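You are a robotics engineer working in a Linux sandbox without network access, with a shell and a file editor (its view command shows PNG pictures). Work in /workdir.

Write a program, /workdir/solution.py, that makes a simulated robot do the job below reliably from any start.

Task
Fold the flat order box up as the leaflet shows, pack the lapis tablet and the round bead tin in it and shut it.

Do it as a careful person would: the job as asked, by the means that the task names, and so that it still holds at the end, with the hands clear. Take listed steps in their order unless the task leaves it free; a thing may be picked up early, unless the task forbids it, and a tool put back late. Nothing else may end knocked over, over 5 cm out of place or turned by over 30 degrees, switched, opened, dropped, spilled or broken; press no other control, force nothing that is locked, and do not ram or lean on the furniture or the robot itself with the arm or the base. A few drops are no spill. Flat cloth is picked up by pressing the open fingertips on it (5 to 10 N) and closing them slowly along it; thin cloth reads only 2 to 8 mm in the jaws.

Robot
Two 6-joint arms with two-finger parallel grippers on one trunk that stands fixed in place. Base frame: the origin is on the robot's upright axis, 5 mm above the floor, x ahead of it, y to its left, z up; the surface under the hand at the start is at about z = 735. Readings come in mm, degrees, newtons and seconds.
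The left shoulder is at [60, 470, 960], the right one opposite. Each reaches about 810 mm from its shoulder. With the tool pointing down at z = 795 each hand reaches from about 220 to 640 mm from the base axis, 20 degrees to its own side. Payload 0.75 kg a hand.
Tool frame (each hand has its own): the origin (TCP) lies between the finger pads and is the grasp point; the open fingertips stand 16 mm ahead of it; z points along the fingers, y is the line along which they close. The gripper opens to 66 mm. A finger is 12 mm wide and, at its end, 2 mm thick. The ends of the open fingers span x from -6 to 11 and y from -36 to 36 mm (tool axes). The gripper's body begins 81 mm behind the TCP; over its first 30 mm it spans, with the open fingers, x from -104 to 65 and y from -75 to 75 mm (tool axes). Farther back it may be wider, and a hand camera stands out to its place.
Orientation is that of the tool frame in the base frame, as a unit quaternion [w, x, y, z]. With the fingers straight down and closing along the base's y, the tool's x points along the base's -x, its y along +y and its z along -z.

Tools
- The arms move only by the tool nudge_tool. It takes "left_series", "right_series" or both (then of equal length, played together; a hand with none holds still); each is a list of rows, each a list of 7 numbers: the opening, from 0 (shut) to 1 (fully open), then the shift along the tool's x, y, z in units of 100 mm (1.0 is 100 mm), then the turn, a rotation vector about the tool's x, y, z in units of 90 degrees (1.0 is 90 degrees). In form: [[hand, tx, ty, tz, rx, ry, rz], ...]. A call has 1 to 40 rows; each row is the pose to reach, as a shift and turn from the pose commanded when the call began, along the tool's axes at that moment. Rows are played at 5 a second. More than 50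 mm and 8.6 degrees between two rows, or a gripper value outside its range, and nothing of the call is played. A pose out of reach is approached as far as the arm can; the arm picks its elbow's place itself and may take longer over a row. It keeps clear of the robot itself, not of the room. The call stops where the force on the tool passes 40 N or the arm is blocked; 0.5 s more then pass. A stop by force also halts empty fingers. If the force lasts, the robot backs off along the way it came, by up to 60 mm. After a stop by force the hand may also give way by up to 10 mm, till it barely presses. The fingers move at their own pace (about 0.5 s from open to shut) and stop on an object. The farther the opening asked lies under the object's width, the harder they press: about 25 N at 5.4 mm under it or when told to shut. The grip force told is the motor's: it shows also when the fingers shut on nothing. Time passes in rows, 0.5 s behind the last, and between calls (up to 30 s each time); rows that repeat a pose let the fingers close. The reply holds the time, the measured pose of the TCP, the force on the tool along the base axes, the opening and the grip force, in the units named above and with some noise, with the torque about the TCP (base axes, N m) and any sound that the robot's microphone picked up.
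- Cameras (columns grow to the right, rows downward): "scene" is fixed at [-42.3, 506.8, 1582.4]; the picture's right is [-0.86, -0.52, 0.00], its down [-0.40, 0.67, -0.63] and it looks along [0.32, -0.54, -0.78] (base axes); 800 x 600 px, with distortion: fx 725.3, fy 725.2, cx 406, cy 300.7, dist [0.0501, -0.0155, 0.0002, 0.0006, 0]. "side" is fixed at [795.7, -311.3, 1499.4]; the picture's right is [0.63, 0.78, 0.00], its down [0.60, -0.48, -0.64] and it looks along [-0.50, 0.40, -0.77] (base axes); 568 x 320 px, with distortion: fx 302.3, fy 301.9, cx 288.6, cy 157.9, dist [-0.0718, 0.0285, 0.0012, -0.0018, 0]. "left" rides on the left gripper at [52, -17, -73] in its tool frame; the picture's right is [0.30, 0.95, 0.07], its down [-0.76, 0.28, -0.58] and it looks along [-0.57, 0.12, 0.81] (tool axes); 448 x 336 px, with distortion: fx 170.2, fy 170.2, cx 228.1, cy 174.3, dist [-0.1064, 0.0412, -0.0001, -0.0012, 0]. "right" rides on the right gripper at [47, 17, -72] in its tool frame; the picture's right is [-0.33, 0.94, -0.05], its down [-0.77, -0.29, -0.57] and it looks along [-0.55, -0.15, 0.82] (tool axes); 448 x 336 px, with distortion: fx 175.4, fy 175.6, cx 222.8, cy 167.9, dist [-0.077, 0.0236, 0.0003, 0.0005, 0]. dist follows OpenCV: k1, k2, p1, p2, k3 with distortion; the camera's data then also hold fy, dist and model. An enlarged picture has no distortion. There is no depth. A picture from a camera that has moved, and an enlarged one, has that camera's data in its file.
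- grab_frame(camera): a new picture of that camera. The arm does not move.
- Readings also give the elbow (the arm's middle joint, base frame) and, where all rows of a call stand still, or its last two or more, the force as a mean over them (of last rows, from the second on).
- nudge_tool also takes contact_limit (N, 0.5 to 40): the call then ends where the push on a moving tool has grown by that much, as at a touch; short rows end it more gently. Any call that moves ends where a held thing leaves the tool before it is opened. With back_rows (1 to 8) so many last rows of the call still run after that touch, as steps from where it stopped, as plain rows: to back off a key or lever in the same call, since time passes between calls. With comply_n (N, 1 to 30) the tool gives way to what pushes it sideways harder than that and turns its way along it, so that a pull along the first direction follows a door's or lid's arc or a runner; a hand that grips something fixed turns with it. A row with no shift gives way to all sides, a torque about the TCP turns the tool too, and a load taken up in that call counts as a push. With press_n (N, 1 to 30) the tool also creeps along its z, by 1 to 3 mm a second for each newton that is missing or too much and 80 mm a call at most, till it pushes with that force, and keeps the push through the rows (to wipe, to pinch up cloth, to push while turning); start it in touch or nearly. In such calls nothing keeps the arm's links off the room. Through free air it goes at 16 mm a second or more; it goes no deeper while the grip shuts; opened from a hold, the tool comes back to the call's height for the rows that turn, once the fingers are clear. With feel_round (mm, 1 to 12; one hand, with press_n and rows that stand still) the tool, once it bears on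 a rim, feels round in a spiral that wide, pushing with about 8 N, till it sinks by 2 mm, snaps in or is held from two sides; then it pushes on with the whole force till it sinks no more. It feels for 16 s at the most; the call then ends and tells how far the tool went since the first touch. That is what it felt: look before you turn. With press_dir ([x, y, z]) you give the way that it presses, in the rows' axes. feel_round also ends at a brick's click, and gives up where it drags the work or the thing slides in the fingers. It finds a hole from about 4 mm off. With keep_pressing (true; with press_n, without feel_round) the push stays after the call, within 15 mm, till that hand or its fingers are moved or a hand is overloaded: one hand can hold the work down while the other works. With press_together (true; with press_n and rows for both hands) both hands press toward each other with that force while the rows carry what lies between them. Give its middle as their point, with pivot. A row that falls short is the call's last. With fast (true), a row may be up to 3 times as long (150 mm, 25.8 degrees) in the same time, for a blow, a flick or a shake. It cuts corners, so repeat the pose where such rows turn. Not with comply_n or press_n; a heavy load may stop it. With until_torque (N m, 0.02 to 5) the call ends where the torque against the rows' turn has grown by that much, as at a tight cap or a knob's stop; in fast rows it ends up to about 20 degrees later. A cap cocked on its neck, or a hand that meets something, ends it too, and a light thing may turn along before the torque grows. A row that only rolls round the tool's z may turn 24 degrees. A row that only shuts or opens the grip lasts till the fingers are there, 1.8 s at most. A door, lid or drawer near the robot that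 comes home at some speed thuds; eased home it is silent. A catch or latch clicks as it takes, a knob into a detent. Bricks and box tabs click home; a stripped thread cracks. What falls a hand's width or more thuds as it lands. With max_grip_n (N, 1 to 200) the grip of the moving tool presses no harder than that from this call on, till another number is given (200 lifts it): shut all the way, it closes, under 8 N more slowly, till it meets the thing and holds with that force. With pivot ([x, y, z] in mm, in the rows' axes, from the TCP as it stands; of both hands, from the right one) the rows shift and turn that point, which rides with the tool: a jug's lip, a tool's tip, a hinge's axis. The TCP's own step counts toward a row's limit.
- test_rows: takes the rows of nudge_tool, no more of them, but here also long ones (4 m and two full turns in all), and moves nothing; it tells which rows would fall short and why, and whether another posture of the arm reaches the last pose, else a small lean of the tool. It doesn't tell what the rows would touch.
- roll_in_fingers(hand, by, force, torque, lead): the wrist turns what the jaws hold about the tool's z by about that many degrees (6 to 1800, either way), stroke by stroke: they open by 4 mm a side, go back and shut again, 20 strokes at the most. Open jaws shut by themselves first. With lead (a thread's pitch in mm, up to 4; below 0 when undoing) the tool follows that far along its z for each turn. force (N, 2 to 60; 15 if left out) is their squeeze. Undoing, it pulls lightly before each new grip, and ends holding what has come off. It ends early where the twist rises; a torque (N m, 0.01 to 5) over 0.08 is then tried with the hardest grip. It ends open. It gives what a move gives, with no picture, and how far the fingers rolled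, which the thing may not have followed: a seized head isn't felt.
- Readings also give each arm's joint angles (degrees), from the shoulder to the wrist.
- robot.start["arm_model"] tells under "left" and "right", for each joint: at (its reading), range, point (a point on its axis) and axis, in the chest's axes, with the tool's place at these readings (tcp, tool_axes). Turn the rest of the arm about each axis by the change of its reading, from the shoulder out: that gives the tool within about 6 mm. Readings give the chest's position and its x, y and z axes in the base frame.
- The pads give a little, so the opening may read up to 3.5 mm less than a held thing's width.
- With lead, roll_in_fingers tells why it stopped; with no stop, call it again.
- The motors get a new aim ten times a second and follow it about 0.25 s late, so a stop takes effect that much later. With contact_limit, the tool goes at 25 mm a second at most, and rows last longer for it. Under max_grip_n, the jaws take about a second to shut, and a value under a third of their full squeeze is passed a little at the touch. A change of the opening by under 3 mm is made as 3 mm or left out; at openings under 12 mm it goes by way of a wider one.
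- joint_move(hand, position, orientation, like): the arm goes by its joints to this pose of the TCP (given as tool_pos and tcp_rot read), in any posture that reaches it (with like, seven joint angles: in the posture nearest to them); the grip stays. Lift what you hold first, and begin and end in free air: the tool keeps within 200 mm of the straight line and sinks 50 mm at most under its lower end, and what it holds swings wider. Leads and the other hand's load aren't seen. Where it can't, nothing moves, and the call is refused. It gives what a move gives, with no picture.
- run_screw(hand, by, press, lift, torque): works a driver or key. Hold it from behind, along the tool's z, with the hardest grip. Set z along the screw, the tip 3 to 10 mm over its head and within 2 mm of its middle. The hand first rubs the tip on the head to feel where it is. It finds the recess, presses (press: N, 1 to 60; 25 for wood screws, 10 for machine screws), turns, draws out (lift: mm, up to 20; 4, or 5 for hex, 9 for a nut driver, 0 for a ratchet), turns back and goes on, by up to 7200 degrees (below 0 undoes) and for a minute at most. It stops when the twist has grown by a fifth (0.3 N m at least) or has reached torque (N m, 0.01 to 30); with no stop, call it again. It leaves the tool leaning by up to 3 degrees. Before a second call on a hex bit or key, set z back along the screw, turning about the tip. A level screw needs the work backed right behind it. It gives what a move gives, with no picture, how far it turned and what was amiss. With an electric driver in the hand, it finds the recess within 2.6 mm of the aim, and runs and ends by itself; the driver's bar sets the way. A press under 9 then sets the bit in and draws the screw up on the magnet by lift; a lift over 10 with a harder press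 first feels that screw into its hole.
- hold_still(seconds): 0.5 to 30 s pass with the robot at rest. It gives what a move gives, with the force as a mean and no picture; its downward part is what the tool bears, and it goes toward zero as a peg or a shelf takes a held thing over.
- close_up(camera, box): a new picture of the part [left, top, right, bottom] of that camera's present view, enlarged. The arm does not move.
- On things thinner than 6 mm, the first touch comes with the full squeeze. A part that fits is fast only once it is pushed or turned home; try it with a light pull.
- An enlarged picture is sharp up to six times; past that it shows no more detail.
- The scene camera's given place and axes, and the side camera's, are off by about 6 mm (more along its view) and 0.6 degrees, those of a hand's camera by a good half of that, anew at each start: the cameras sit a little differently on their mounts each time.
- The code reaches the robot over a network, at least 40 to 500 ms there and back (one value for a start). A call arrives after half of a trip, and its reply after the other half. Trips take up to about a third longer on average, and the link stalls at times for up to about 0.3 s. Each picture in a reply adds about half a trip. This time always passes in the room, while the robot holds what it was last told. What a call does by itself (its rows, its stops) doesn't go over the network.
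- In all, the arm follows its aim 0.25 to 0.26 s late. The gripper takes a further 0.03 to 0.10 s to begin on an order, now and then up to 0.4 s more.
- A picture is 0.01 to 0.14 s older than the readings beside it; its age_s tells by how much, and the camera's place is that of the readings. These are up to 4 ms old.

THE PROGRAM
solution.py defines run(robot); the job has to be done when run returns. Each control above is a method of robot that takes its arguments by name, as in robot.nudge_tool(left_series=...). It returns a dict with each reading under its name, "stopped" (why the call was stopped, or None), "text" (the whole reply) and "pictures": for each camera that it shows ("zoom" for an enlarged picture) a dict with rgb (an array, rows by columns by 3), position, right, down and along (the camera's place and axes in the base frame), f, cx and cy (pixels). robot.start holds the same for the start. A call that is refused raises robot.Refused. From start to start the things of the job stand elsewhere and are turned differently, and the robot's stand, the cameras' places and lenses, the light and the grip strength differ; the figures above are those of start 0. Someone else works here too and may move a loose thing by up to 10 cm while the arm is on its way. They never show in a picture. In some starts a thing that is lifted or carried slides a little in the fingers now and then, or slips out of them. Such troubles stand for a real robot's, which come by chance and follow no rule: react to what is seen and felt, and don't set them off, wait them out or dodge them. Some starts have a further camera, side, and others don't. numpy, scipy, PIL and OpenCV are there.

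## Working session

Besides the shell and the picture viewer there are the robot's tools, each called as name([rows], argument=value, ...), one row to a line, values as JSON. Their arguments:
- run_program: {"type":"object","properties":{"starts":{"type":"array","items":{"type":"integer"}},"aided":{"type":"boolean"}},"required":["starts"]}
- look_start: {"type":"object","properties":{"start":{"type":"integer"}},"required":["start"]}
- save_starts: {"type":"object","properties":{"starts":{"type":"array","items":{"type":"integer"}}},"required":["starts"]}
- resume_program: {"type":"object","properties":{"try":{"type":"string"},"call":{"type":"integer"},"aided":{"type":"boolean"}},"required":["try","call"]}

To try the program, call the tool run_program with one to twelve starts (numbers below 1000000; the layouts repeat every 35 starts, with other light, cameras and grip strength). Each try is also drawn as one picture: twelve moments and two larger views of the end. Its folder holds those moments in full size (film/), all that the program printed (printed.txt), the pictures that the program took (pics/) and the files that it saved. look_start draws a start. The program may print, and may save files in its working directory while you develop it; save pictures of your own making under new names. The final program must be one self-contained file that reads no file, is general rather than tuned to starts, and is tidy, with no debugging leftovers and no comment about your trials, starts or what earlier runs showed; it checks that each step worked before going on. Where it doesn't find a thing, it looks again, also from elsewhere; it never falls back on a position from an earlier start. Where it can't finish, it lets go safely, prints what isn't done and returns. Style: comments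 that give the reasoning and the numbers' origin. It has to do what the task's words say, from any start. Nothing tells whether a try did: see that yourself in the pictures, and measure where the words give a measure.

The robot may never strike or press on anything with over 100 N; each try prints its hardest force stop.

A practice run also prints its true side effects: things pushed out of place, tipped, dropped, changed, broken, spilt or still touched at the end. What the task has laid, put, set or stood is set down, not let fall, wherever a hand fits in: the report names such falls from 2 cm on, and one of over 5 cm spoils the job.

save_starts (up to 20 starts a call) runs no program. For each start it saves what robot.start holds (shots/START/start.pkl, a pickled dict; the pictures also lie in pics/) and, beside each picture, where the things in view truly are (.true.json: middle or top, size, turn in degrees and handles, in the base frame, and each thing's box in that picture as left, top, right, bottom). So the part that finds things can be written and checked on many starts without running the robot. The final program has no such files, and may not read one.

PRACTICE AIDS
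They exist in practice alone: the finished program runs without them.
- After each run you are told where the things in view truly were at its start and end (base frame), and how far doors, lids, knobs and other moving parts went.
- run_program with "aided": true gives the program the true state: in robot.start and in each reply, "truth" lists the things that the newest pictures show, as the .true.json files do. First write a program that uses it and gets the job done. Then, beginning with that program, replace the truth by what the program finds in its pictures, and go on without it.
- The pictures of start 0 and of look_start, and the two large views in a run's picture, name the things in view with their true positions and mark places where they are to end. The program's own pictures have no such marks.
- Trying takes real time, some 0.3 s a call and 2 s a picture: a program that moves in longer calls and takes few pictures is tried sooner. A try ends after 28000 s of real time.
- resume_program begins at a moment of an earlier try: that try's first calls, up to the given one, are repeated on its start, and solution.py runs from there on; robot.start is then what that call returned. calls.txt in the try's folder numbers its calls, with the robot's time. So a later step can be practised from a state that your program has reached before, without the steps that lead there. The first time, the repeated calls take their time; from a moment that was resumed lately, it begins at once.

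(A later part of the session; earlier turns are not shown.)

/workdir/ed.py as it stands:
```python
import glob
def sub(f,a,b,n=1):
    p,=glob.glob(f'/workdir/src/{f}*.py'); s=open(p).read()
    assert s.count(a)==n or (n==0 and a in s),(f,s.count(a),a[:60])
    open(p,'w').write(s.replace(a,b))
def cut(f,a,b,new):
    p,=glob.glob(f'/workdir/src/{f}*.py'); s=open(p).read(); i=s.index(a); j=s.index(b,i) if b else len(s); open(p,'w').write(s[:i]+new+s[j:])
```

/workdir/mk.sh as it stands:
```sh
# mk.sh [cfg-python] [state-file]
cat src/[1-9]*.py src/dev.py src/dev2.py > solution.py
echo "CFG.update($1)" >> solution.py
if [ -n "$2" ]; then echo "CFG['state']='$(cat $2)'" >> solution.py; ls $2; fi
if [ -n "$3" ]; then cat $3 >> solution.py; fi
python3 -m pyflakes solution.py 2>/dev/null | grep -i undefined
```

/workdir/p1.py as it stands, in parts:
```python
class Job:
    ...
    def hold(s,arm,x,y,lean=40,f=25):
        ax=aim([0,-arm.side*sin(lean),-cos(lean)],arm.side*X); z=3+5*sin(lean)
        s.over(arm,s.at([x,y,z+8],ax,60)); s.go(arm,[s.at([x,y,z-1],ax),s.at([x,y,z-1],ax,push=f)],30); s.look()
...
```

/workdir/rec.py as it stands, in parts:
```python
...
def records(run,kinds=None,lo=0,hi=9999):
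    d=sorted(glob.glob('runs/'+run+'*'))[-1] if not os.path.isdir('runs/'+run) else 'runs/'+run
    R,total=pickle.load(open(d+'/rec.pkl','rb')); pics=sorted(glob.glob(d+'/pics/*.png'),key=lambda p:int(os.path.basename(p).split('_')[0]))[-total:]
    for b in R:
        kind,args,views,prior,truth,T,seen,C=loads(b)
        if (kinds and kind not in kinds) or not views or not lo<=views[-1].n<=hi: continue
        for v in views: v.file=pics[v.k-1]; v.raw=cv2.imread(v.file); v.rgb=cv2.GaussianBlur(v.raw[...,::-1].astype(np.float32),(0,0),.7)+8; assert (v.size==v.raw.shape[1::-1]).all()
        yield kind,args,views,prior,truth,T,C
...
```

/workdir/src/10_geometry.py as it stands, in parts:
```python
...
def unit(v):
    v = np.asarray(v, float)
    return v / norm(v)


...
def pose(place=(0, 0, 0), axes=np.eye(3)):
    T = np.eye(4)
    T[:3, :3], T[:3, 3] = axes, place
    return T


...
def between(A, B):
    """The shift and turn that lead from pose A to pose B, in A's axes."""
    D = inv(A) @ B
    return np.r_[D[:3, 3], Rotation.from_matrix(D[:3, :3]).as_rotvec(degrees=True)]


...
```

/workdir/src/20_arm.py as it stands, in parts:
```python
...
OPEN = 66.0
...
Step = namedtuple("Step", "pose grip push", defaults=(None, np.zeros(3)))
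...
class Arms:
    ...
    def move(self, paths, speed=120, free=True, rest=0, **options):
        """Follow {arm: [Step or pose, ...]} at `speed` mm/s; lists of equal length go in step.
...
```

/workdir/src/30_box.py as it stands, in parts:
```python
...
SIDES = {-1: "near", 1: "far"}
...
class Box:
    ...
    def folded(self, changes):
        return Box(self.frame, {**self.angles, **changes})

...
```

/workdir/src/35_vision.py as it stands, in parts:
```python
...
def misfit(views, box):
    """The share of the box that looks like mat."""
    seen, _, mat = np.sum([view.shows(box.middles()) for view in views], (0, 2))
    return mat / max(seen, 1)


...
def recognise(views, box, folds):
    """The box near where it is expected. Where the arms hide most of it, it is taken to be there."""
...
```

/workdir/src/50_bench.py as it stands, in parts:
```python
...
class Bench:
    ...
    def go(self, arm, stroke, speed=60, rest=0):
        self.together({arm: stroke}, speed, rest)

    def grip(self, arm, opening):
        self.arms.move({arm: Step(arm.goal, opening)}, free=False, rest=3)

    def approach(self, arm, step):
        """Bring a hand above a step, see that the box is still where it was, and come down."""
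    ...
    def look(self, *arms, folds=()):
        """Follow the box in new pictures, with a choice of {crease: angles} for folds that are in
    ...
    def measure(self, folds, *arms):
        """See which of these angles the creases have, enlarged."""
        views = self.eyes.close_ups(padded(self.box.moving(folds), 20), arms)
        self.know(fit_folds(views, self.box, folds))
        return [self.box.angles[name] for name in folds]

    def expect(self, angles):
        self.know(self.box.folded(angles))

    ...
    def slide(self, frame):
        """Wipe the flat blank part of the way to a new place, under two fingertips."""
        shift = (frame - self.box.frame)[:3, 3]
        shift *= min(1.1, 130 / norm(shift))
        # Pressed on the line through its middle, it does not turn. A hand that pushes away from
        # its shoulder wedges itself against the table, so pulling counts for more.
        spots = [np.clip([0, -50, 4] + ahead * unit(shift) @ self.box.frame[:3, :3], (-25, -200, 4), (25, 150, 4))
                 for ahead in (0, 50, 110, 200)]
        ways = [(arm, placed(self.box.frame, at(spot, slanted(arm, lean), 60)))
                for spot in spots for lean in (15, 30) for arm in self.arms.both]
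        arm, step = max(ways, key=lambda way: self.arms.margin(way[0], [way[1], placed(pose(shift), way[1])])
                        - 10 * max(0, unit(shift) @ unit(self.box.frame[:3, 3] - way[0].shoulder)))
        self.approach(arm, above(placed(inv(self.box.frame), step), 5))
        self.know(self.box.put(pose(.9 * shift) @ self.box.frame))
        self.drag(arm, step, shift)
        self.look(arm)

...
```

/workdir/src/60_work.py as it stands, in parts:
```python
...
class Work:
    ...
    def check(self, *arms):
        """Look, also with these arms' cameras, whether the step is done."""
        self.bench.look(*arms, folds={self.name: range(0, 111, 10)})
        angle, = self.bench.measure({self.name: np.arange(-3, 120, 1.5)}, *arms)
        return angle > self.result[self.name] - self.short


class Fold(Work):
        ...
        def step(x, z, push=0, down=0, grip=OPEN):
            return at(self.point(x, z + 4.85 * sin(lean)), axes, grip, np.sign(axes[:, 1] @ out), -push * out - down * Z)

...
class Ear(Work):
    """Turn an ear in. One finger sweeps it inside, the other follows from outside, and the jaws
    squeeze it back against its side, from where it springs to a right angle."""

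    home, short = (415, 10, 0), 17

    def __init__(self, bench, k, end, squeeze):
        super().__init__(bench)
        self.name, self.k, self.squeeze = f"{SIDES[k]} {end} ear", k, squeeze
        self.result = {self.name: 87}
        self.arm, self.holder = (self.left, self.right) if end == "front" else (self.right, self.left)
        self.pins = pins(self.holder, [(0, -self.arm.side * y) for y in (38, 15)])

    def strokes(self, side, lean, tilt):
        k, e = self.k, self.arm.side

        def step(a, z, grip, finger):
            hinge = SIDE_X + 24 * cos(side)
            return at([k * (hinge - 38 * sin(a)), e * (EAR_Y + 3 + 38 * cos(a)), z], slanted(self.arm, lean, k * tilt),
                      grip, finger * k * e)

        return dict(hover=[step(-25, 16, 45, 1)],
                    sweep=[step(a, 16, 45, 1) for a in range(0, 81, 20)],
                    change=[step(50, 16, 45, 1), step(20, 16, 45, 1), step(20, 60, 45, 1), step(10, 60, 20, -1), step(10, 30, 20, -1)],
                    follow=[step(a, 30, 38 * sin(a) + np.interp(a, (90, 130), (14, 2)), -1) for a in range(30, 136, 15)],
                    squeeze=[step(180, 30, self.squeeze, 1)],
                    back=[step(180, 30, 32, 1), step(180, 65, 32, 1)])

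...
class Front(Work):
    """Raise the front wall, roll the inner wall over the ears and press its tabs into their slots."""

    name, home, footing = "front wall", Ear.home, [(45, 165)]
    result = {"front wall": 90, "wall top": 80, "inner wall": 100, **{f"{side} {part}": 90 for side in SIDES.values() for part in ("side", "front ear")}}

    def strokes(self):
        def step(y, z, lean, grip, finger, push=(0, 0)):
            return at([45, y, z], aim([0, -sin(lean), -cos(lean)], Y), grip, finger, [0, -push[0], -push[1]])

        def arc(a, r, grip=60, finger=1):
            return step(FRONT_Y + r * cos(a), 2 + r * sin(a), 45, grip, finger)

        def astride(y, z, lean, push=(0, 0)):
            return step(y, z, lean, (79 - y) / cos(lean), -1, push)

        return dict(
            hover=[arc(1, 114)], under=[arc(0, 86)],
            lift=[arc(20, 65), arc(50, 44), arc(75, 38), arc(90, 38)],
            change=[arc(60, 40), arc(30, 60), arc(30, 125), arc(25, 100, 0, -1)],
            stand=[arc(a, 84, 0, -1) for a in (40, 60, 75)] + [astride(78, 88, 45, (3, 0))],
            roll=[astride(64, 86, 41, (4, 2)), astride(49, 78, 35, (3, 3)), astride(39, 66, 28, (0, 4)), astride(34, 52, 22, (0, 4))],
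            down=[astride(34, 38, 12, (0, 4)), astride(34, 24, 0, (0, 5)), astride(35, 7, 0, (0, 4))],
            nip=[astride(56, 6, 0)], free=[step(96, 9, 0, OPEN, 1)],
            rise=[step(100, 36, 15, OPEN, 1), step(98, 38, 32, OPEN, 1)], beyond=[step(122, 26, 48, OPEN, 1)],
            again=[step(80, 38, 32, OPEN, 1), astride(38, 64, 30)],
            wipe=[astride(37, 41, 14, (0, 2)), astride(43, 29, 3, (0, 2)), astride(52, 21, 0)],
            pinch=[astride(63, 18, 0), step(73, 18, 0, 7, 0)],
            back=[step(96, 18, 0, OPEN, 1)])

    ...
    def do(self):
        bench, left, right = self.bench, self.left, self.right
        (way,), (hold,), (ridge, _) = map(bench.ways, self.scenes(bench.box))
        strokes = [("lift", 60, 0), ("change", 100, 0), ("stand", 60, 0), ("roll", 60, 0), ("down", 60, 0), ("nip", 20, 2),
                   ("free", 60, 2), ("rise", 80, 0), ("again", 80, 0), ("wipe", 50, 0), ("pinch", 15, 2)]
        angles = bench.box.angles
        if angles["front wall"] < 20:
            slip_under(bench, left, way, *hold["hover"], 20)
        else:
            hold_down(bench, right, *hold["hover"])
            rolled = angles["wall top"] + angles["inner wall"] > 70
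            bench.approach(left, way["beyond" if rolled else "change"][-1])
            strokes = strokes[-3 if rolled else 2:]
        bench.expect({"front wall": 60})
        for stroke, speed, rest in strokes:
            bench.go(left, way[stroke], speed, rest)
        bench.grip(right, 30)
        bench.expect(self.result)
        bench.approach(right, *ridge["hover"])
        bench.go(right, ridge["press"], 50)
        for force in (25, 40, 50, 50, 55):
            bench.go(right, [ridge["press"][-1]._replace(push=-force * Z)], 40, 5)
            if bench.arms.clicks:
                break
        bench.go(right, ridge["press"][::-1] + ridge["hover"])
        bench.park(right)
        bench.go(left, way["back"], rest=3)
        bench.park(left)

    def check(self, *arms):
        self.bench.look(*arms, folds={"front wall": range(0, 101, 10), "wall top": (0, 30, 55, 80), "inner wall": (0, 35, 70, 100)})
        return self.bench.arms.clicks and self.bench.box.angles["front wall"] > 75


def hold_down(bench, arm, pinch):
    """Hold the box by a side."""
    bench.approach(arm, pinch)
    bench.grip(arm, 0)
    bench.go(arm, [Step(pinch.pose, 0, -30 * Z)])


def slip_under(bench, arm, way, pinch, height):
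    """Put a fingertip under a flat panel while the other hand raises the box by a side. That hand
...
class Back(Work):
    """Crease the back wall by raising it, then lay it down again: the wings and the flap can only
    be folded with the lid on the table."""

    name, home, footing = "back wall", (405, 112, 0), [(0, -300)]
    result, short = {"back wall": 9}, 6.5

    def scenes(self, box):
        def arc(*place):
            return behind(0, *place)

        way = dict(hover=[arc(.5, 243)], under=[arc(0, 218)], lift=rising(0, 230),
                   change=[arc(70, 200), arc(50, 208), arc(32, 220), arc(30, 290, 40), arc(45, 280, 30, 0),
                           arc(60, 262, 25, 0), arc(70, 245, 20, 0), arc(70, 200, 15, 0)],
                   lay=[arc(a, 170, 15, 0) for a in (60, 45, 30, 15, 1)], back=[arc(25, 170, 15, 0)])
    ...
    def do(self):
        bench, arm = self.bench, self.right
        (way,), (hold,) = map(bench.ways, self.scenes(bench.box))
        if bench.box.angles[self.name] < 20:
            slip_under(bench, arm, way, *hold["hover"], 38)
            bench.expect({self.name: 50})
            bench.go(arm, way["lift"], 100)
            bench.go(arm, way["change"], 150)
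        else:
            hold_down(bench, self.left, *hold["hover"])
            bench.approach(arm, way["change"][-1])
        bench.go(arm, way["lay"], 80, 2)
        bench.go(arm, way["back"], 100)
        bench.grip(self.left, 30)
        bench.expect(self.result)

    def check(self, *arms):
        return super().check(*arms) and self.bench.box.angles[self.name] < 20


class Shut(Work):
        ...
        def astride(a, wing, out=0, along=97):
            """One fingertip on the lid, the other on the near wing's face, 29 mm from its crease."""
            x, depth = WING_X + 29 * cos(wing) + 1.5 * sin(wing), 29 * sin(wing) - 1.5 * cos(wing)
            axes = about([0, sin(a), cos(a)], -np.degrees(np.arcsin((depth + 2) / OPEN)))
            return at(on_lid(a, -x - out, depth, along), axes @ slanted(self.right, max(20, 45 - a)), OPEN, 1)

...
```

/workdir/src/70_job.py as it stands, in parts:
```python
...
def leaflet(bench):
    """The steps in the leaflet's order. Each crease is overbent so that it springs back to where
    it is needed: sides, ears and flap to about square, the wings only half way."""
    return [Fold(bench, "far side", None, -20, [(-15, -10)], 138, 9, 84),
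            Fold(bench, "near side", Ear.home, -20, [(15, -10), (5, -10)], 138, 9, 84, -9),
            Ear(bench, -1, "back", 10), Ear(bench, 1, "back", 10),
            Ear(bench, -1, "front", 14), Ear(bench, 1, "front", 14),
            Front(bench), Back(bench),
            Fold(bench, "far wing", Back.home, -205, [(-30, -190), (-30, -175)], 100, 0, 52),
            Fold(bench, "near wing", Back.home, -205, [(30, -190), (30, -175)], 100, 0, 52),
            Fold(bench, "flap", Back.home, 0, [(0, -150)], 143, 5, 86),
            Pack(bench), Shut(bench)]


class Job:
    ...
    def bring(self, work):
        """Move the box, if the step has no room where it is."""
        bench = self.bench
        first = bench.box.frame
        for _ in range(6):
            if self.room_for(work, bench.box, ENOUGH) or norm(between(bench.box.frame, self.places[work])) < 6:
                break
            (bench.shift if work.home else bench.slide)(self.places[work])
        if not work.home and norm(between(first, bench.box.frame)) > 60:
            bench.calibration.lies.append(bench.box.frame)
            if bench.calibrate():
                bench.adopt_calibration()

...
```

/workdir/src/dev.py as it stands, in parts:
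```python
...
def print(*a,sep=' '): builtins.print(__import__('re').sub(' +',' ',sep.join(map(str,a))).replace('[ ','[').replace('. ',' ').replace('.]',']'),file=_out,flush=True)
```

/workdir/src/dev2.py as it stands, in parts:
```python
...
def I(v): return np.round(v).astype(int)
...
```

```bash
cd /workdir && export OMP_NUM_THREADS=1 OPENBLAS_NUM_THREADS=1 && python3 - <<'E'
from ed import *
sub('50','''        shift = (frame - self.box.frame)[:3, 3]
        shift *= min(1.1, 130 / norm(shift))
''','''        wanted = (frame - self.box.frame)[:3, 3]
        wanted *= min(1, 115 / norm(wanted))
        shift = 1.1 * wanted + 9 * unit(wanted)     # the pads slip by a tenth, and the soft arm trails
''')
sub('50',"pose(.9 * shift)","pose(wanted)")
sub('50','''        self.arms.move({arm: Step(arm.goal, opening)}, free=False, rest=3)''','''        """Open or shut the jaws. A push is taken off first, or the hand would jump."""
        self.arms.move({arm: [arm.goal] * (4 * arm.push.any()) + [Step(arm.goal, opening)]}, free=False, rest=3)''')
# ears
sub('60','''    squeeze it back against its side, from where it springs to a right angle."""

    home, short = (415, 10, 0), 17

    def __init__(self, bench, k, end, squeeze):
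        super().__init__(bench)
        self.name, self.k, self.squeeze = f"{SIDES[k]} {end} ear", k, squeeze
        self.result = {self.name: 87}
''','''    squeeze it back against its side, from where it springs to about a right angle."""

    home, short = (415, 10, 0), 12

    def __init__(self, bench, k, end, squeeze, dwell, rest):
        super().__init__(bench)
        self.name, self.k, self.squeeze, self.dwell = f"{SIDES[k]} {end} ear", k, squeeze, dwell
        self.result = {self.name: rest}
''')
sub('60',"squeeze=[step(180, 30, self.squeeze, 1)],","squeeze=[step(180, 30, self.squeeze, 1)] * (1 + 5 * self.dwell),")
sub('70','''    it is needed: sides, ears and flap to about square, the wings only half way."""''','''    it is needed: sides and flap to about square, the wings only half way. The back ears have to be
    past square, or the back wall jams under them; the front ones short of it, for the inner wall."""''')
sub('70','''Ear(bench, -1, "back", 10), Ear(bench, 1, "back", 10),''','''Ear(bench, -1, "back", 8, 1, 94), Ear(bench, 1, "back", 8, 1, 94),''')
sub('70','''Ear(bench, -1, "front", 14), Ear(bench, 1, "front", 14),''','''Ear(bench, -1, "front", 14, 0, 84), Ear(bench, 1, "front", 14, 0, 84),''')
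# front
sub('60',"nip=[astride(56, 6, 0)]","nip=[astride(63, 6, 0)]")
sub('60','''astride(43, 29, 3, (0, 2)), astride(52, 21, 0)],
            pinch=[astride(63, 18, 0), step(73, 18, 0, 7, 0)],
            back=[step(96, 18, 0, OPEN, 1)])''','''astride(43, 27, 3, (0, 3)), astride(52, 16, 0, (0, 3))],
            pinch=[astride(63, 16, 0), step(73, 16, 0, 7, 0)],
            back=[step(96, 16, 0, OPEN, 1)])''')
cut('60','''        strokes = [("lift", 60, 0)''','''        bench.grip(right, 30)
        bench.expect(self.result)''','''
        def follow(*strokes):
            for stroke, speed in strokes:
                bench.go(left, way[stroke], speed, 2 * (stroke in ("nip", "free", "pinch", "back")))

        angles = bench.box.angles
        rolled = angles["front wall"] >= 20 and angles["wall top"] + angles["inner wall"] > 45
        if angles["front wall"] < 20:
            slip_under(bench, left, way, *hold["hover"], 20)
            follow(("lift", 60), ("change", 100))
        else:
            hold_down(bench, right, *hold["hover"])
            bench.approach(left, way["beyond" if rolled else "change"][-1])
        bench.expect({"front wall": 50})
        if not rolled:
            follow(("stand", 60), ("roll", 60), ("down", 60), ("nip", 20), ("free", 60), ("rise", 80))
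        bench.expect(self.sprung)
        # The tabs clear the floor only while the wall's top slopes up, which it does the more the
        # oftener the inner crease has been bent. If they jam, the jaws stay 15 mm or more apart.
        for left_over in reversed(range(4)):
            follow(("again", 80), ("wipe", 50), ("pinch", 15))
            if left.width < 13 or not left_over:
                break
            follow(("back", 60), ("rise", 80))
''')
sub('60','''"front ear")}}
''','''"front ear")}}
    sprung = {"front wall": 52, "wall top": 52, "inner wall": 50}       # rolled, but not held by the tabs
''')
cut('60','''        self.bench.look(*arms, folds={"front wall"''','''

def hold_down''','''        bench = self.bench
        if bench.box.angles["inner wall"] > 75 and not bench.arms.clicks:
            bench.expect(self.sprung)
        bench.look(*arms, folds={"front wall": range(0, 101, 10), "wall top": (0, 52, 80), "inner wall": (0, 50, 100)})
        latched = bench.arms.clicks and bench.box.angles["front wall"] > 75
        bench.expect(self.result if latched else {})
        return latched
''')
# back
sub('60','''    result, short = {"back wall": 9}, 6.5
''','''    result, creased = {"back wall": 9, "lid": 0}, False
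''')
sub('60','''        bench.go(arm, way["lay"], 80, 2)''','''        self.creased |= bench.measure({self.name: range(2, 70, 6), "lid": (0, 45)}, arm)[0] > 30
        bench.go(arm, way["lay"], 80, 2)''')
sub('60','''        return super().check(*arms) and self.bench.box.angles[self.name] < 20''','''        self.bench.look(*arms, folds={self.name: range(-1, 90, 10)})
        return self.creased and self.bench.box.angles[self.name] < 22''')
sub('60','''        if bench.box.angles[self.name] < 20:
            slip_under(bench, arm, way, *hold["hover"], 38)''','''        if bench.box.angles[self.name] < 22:
            slip_under(bench, arm, way, *hold["hover"], 38)''')
E
cat > t8.py <<'E'
from rec import *
F={"front wall": range(0, 101, 10), "wall top": (0, 52, 80), "inner wall": (0, 50, 100)}
for run in '065_start14 065_start8 062_start13 065_start0 065_start2 065_start17'.split():
  for k,a,V,p,t,T,C in records(run,['look']):
    if a and 'wall top' in a[0]:
      tr=[t.angles[n] for n in F]; p=p.folded(Front.result if tr[1]>78 else Front.sprung)
      b=recognise(V,p,F); print(run,V[-1].n,I(tr),I([b.angles[n] for n in F]),between(t.frame,b.frame)[[0,1,5]],round(misfit(V,b),3))
E
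python3 t8.py; sed -n 1,60p dry.py | cut -c1-220
```

```text
065_start14 479 [51 51 50] [50 51 49] [-1.1  0.2 -0. ] 0.0
065_start14 485 [51 51 50] [50 51 49] [-1.9  0.2  0. ] 0.0
065_start14 540 [90 81 98] [ 90  52 100] [-0.8  0.7 -0.1] 0.0
065_start8 491 [51 53 48] [53 80  0] [-1.2 -0.  -0. ] 0.0
065_start8 497 [51 53 48] [51 80  0] [-0.4 -0.1 -0. ] 0.0
065_start8 561 [ 90  70 108] [91  0 50] [-0.9 -0.2 -0.1] 0.0
065_start8 567 [ 90  70 108] [90  0 50] [-0.5 -0.2 -0.1] 0.0
065_start8 606 [41 53 63] [40 80  0] [-0.2 -0.2 -0.2] 0.0
065_start8 667 [90 80 99] [90  0 50] [-1.2 -0.2  0. ] 0.0
062_start13 348 [50 40 59] [45 54 50] [ 0.2  0.3 -0. ] 0.003
062_start13 354 [50 40 59] [48 52 50] [0.7 0.  0.1] 0.0
062_start13 409 [ 90  80 100] [ 90  52 100] [-0.6  0.   0. ] 0.0
065_start0 366 [90 80 99] [ 89  52 100] [ 0.3 -0.4  0.2] 0.0
065_start2 492 [90 81 98] [ 90  80 100] [-0.3  0.7  0.2] 0.0
065_start17 448 [90 80 99] [ 89  79 100] [ 0.2  0.3 -0.1] 0.0
# dry run of solution.py with drawn pictures: catches python errors
import sys,numpy as np,cv2,fake,geo,time
n=int(sys.argv[1]); G={'__name__':'sol'}; exec(compile(open('solution.py').read(),'solution.py','exec'),G); globals().update({k:v for k,v in G.items() if k not in('print','__name__','G')})
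SAG[:]=0;PLAY[:]=0;PLAY_PER_NM[:]=0
T=geo.truth(n); c,R,th=geo.frame(T); W=dict(box=Box(pose(c-1.5*Z,R)),held=None); z=c[2]-1.5
IT={k:pose([*T[t]['centre'][:2],z],rz(T[t]['yaw'])) for k,t in(('tablet','lapis tablet'),('tin','round bead tin'))}
know=Bench.know
def k2(b,box):
    know(b,box)
    if sys._getframe(1).f_code.co_name not in('look','measure','adopt_calibration'): W['box']=box
Bench.know=k2
rk=Bench.draw_near
def r2(b,i): rk(b,i); IT[i.name][:2,3]+=75*unit((b.left.shoulder-i.frame[:3,3])[:2]); b.items[i.name]=None
Bench.draw_near=r2
class F(fake.Fake):
    def nudge_tool(s,**k):
        r=fake.Fake.nudge_tool(s,**k); tip=s.getp('left')@TIP; w=k['left_series'][-1][0]*66 if 'left_series' in k else None
        if W['held']: IT[W['held'][0]]=tip@W['held'][1]
        if w is not None:
            W['held']=None
            for m,Fm in IT.items():
                if norm((Fm-tip)[:3,3])<12 and 25<w<ITEMS[m][1]: W['held']=m,inv(tip)@Fm; r['left_grip_width']=ITEMS[m][1]-1
        return r
    def grab_frame(s,camera,box=None):
        p=dict(s.start['pictures'][camera]); P=told_pose(p); H,Wd=p['rgb'].shape[:2]
        if camera in s.arms: P=s.getp(camera)@s.mount[camera]; p.update(position=P[:3,3],right=P[:3,0],down=P[:3,1],along=P[:3,2])
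        if box: k=min(640/(box[2]-box[0]),640/(box[3]-box[1])); p.update(f=p['f']*k,fy=p['f']*k,cx=(p['cx']-box[0])*k,cy=(p['cy']-box[1])*k,dist=None); Wd,H=int((box[2]-box[0])*k),int((box[3]-box[1])*k)
        p['rgb']=im=np.full((H,Wd,3),120,np.uint8); v=View(Camera('x',p,None),p,None)
        def poly(q,col):
            q=np.vstack([np.linspace(a,b,12) for a,b in zip(q,np.roll(q,-1,0))]); cv2.fillPoly(im,[np.int32(v.pixels(q)*16)],col,cv2.LINE_AA,4)
        poly([[180,-800,z],[900,-800,z],[900,520,z],[180,520,z]],(70,110,95)); poly([[680,c[1]-100,z],[680,c[1]+100,z],[740,c[1]+100,z+270],[740,c[1]-100,z+270]],(230,)*3); poly([[680,c[1]-100,z],[680,c[1]+100,z],[820,c[
        for f in W['box'].faces(): poly(f,(186,160,134))
        for m,Fm in IT.items():
            sz=ITEMS[m]; d=np.array([[cos(a),sin(a)] for a in range(5,360,30)]); o=d*sz[3]+np.sign(d)*(sz[:2]/2-sz[3])
            for h in(0,8,17): poly(apply(Fm,np.c_[o,[h]*len(o)]),(50,50,130))
        if camera in s.arms:
            for sd in(1,-1): cv2.fillConvexPoly(im,cv2.convexHull(np.int32(16*v.pixels(apply(s.getp(camera)@TIP,[on_finger(sd,s.r[camera+'_grip_width'],a,b,d) for a in(1,-1) for b in(0,1) for d in(0,50)])))),(30,)*3,cv2.
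        s.np+=1
        s.r['text']='stops so click' if W['box'].angles['inner wall']>50 else ''
        return {'pictures':{'zoom' if box else camera:p},'text':''}
    close_up=grab_frame
f=F(n); f.np=0; exec(open('src/devhand.py').read(),G); f.G=G; f.arms={h:Arm(h,f.start) for h in('left','right')}; f.mount={h:inv(f.getp(h))@told_pose(f.start['pictures'][h]) for h in f.arms}; f.r['pictures']={}
if 'CFG' in G: G['CFG'].update(state=None,extra=None,film=()); del f.start['truth']
G['run'](f); print('pictures',f.np)
if 'CFG' in G: print(open('out.txt').read().replace('\n',' | '))
```

```bash
cd /workdir && export OMP_NUM_THREADS=1 OPENBLAS_NUM_THREADS=1 && bash mk.sh "fix=0,film=['front wall']" && (python3 dry.py 3 2>&1 | tail -5 | cut -c1-1200)
```

```text
(no output)
```

```bash
cd /workdir && export OMP_NUM_THREADS=1 OPENBLAS_NUM_THREADS=1 && sed -i '/pyflakes/d' mk.sh && bash mk.sh "fix=0,film=['front wall']"; python3 dry.py 3 2>&1 | tail -5 | cut -c1-1200
```

```text
pictures 238
40 survey: True0f4f92222121021121  | 135 Ls: to[404 -118]-34 True0f7f94212220111111101012025 m87  | 177 Rs: to[411 11]0 m88  | 205 Rb: m90  | 232 Lb: m100  | 259 Rf: m80  | 286 Lf: m80  | 334 F:  | 362 Bk: m50,0  | 402 Lw: to[404 112]0 m58  | 430 Rw: m56  | 458 Fl: m90  | 507 packing:  | 555 Lid: m88,88  | end 0 s cpu 81 | 
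```

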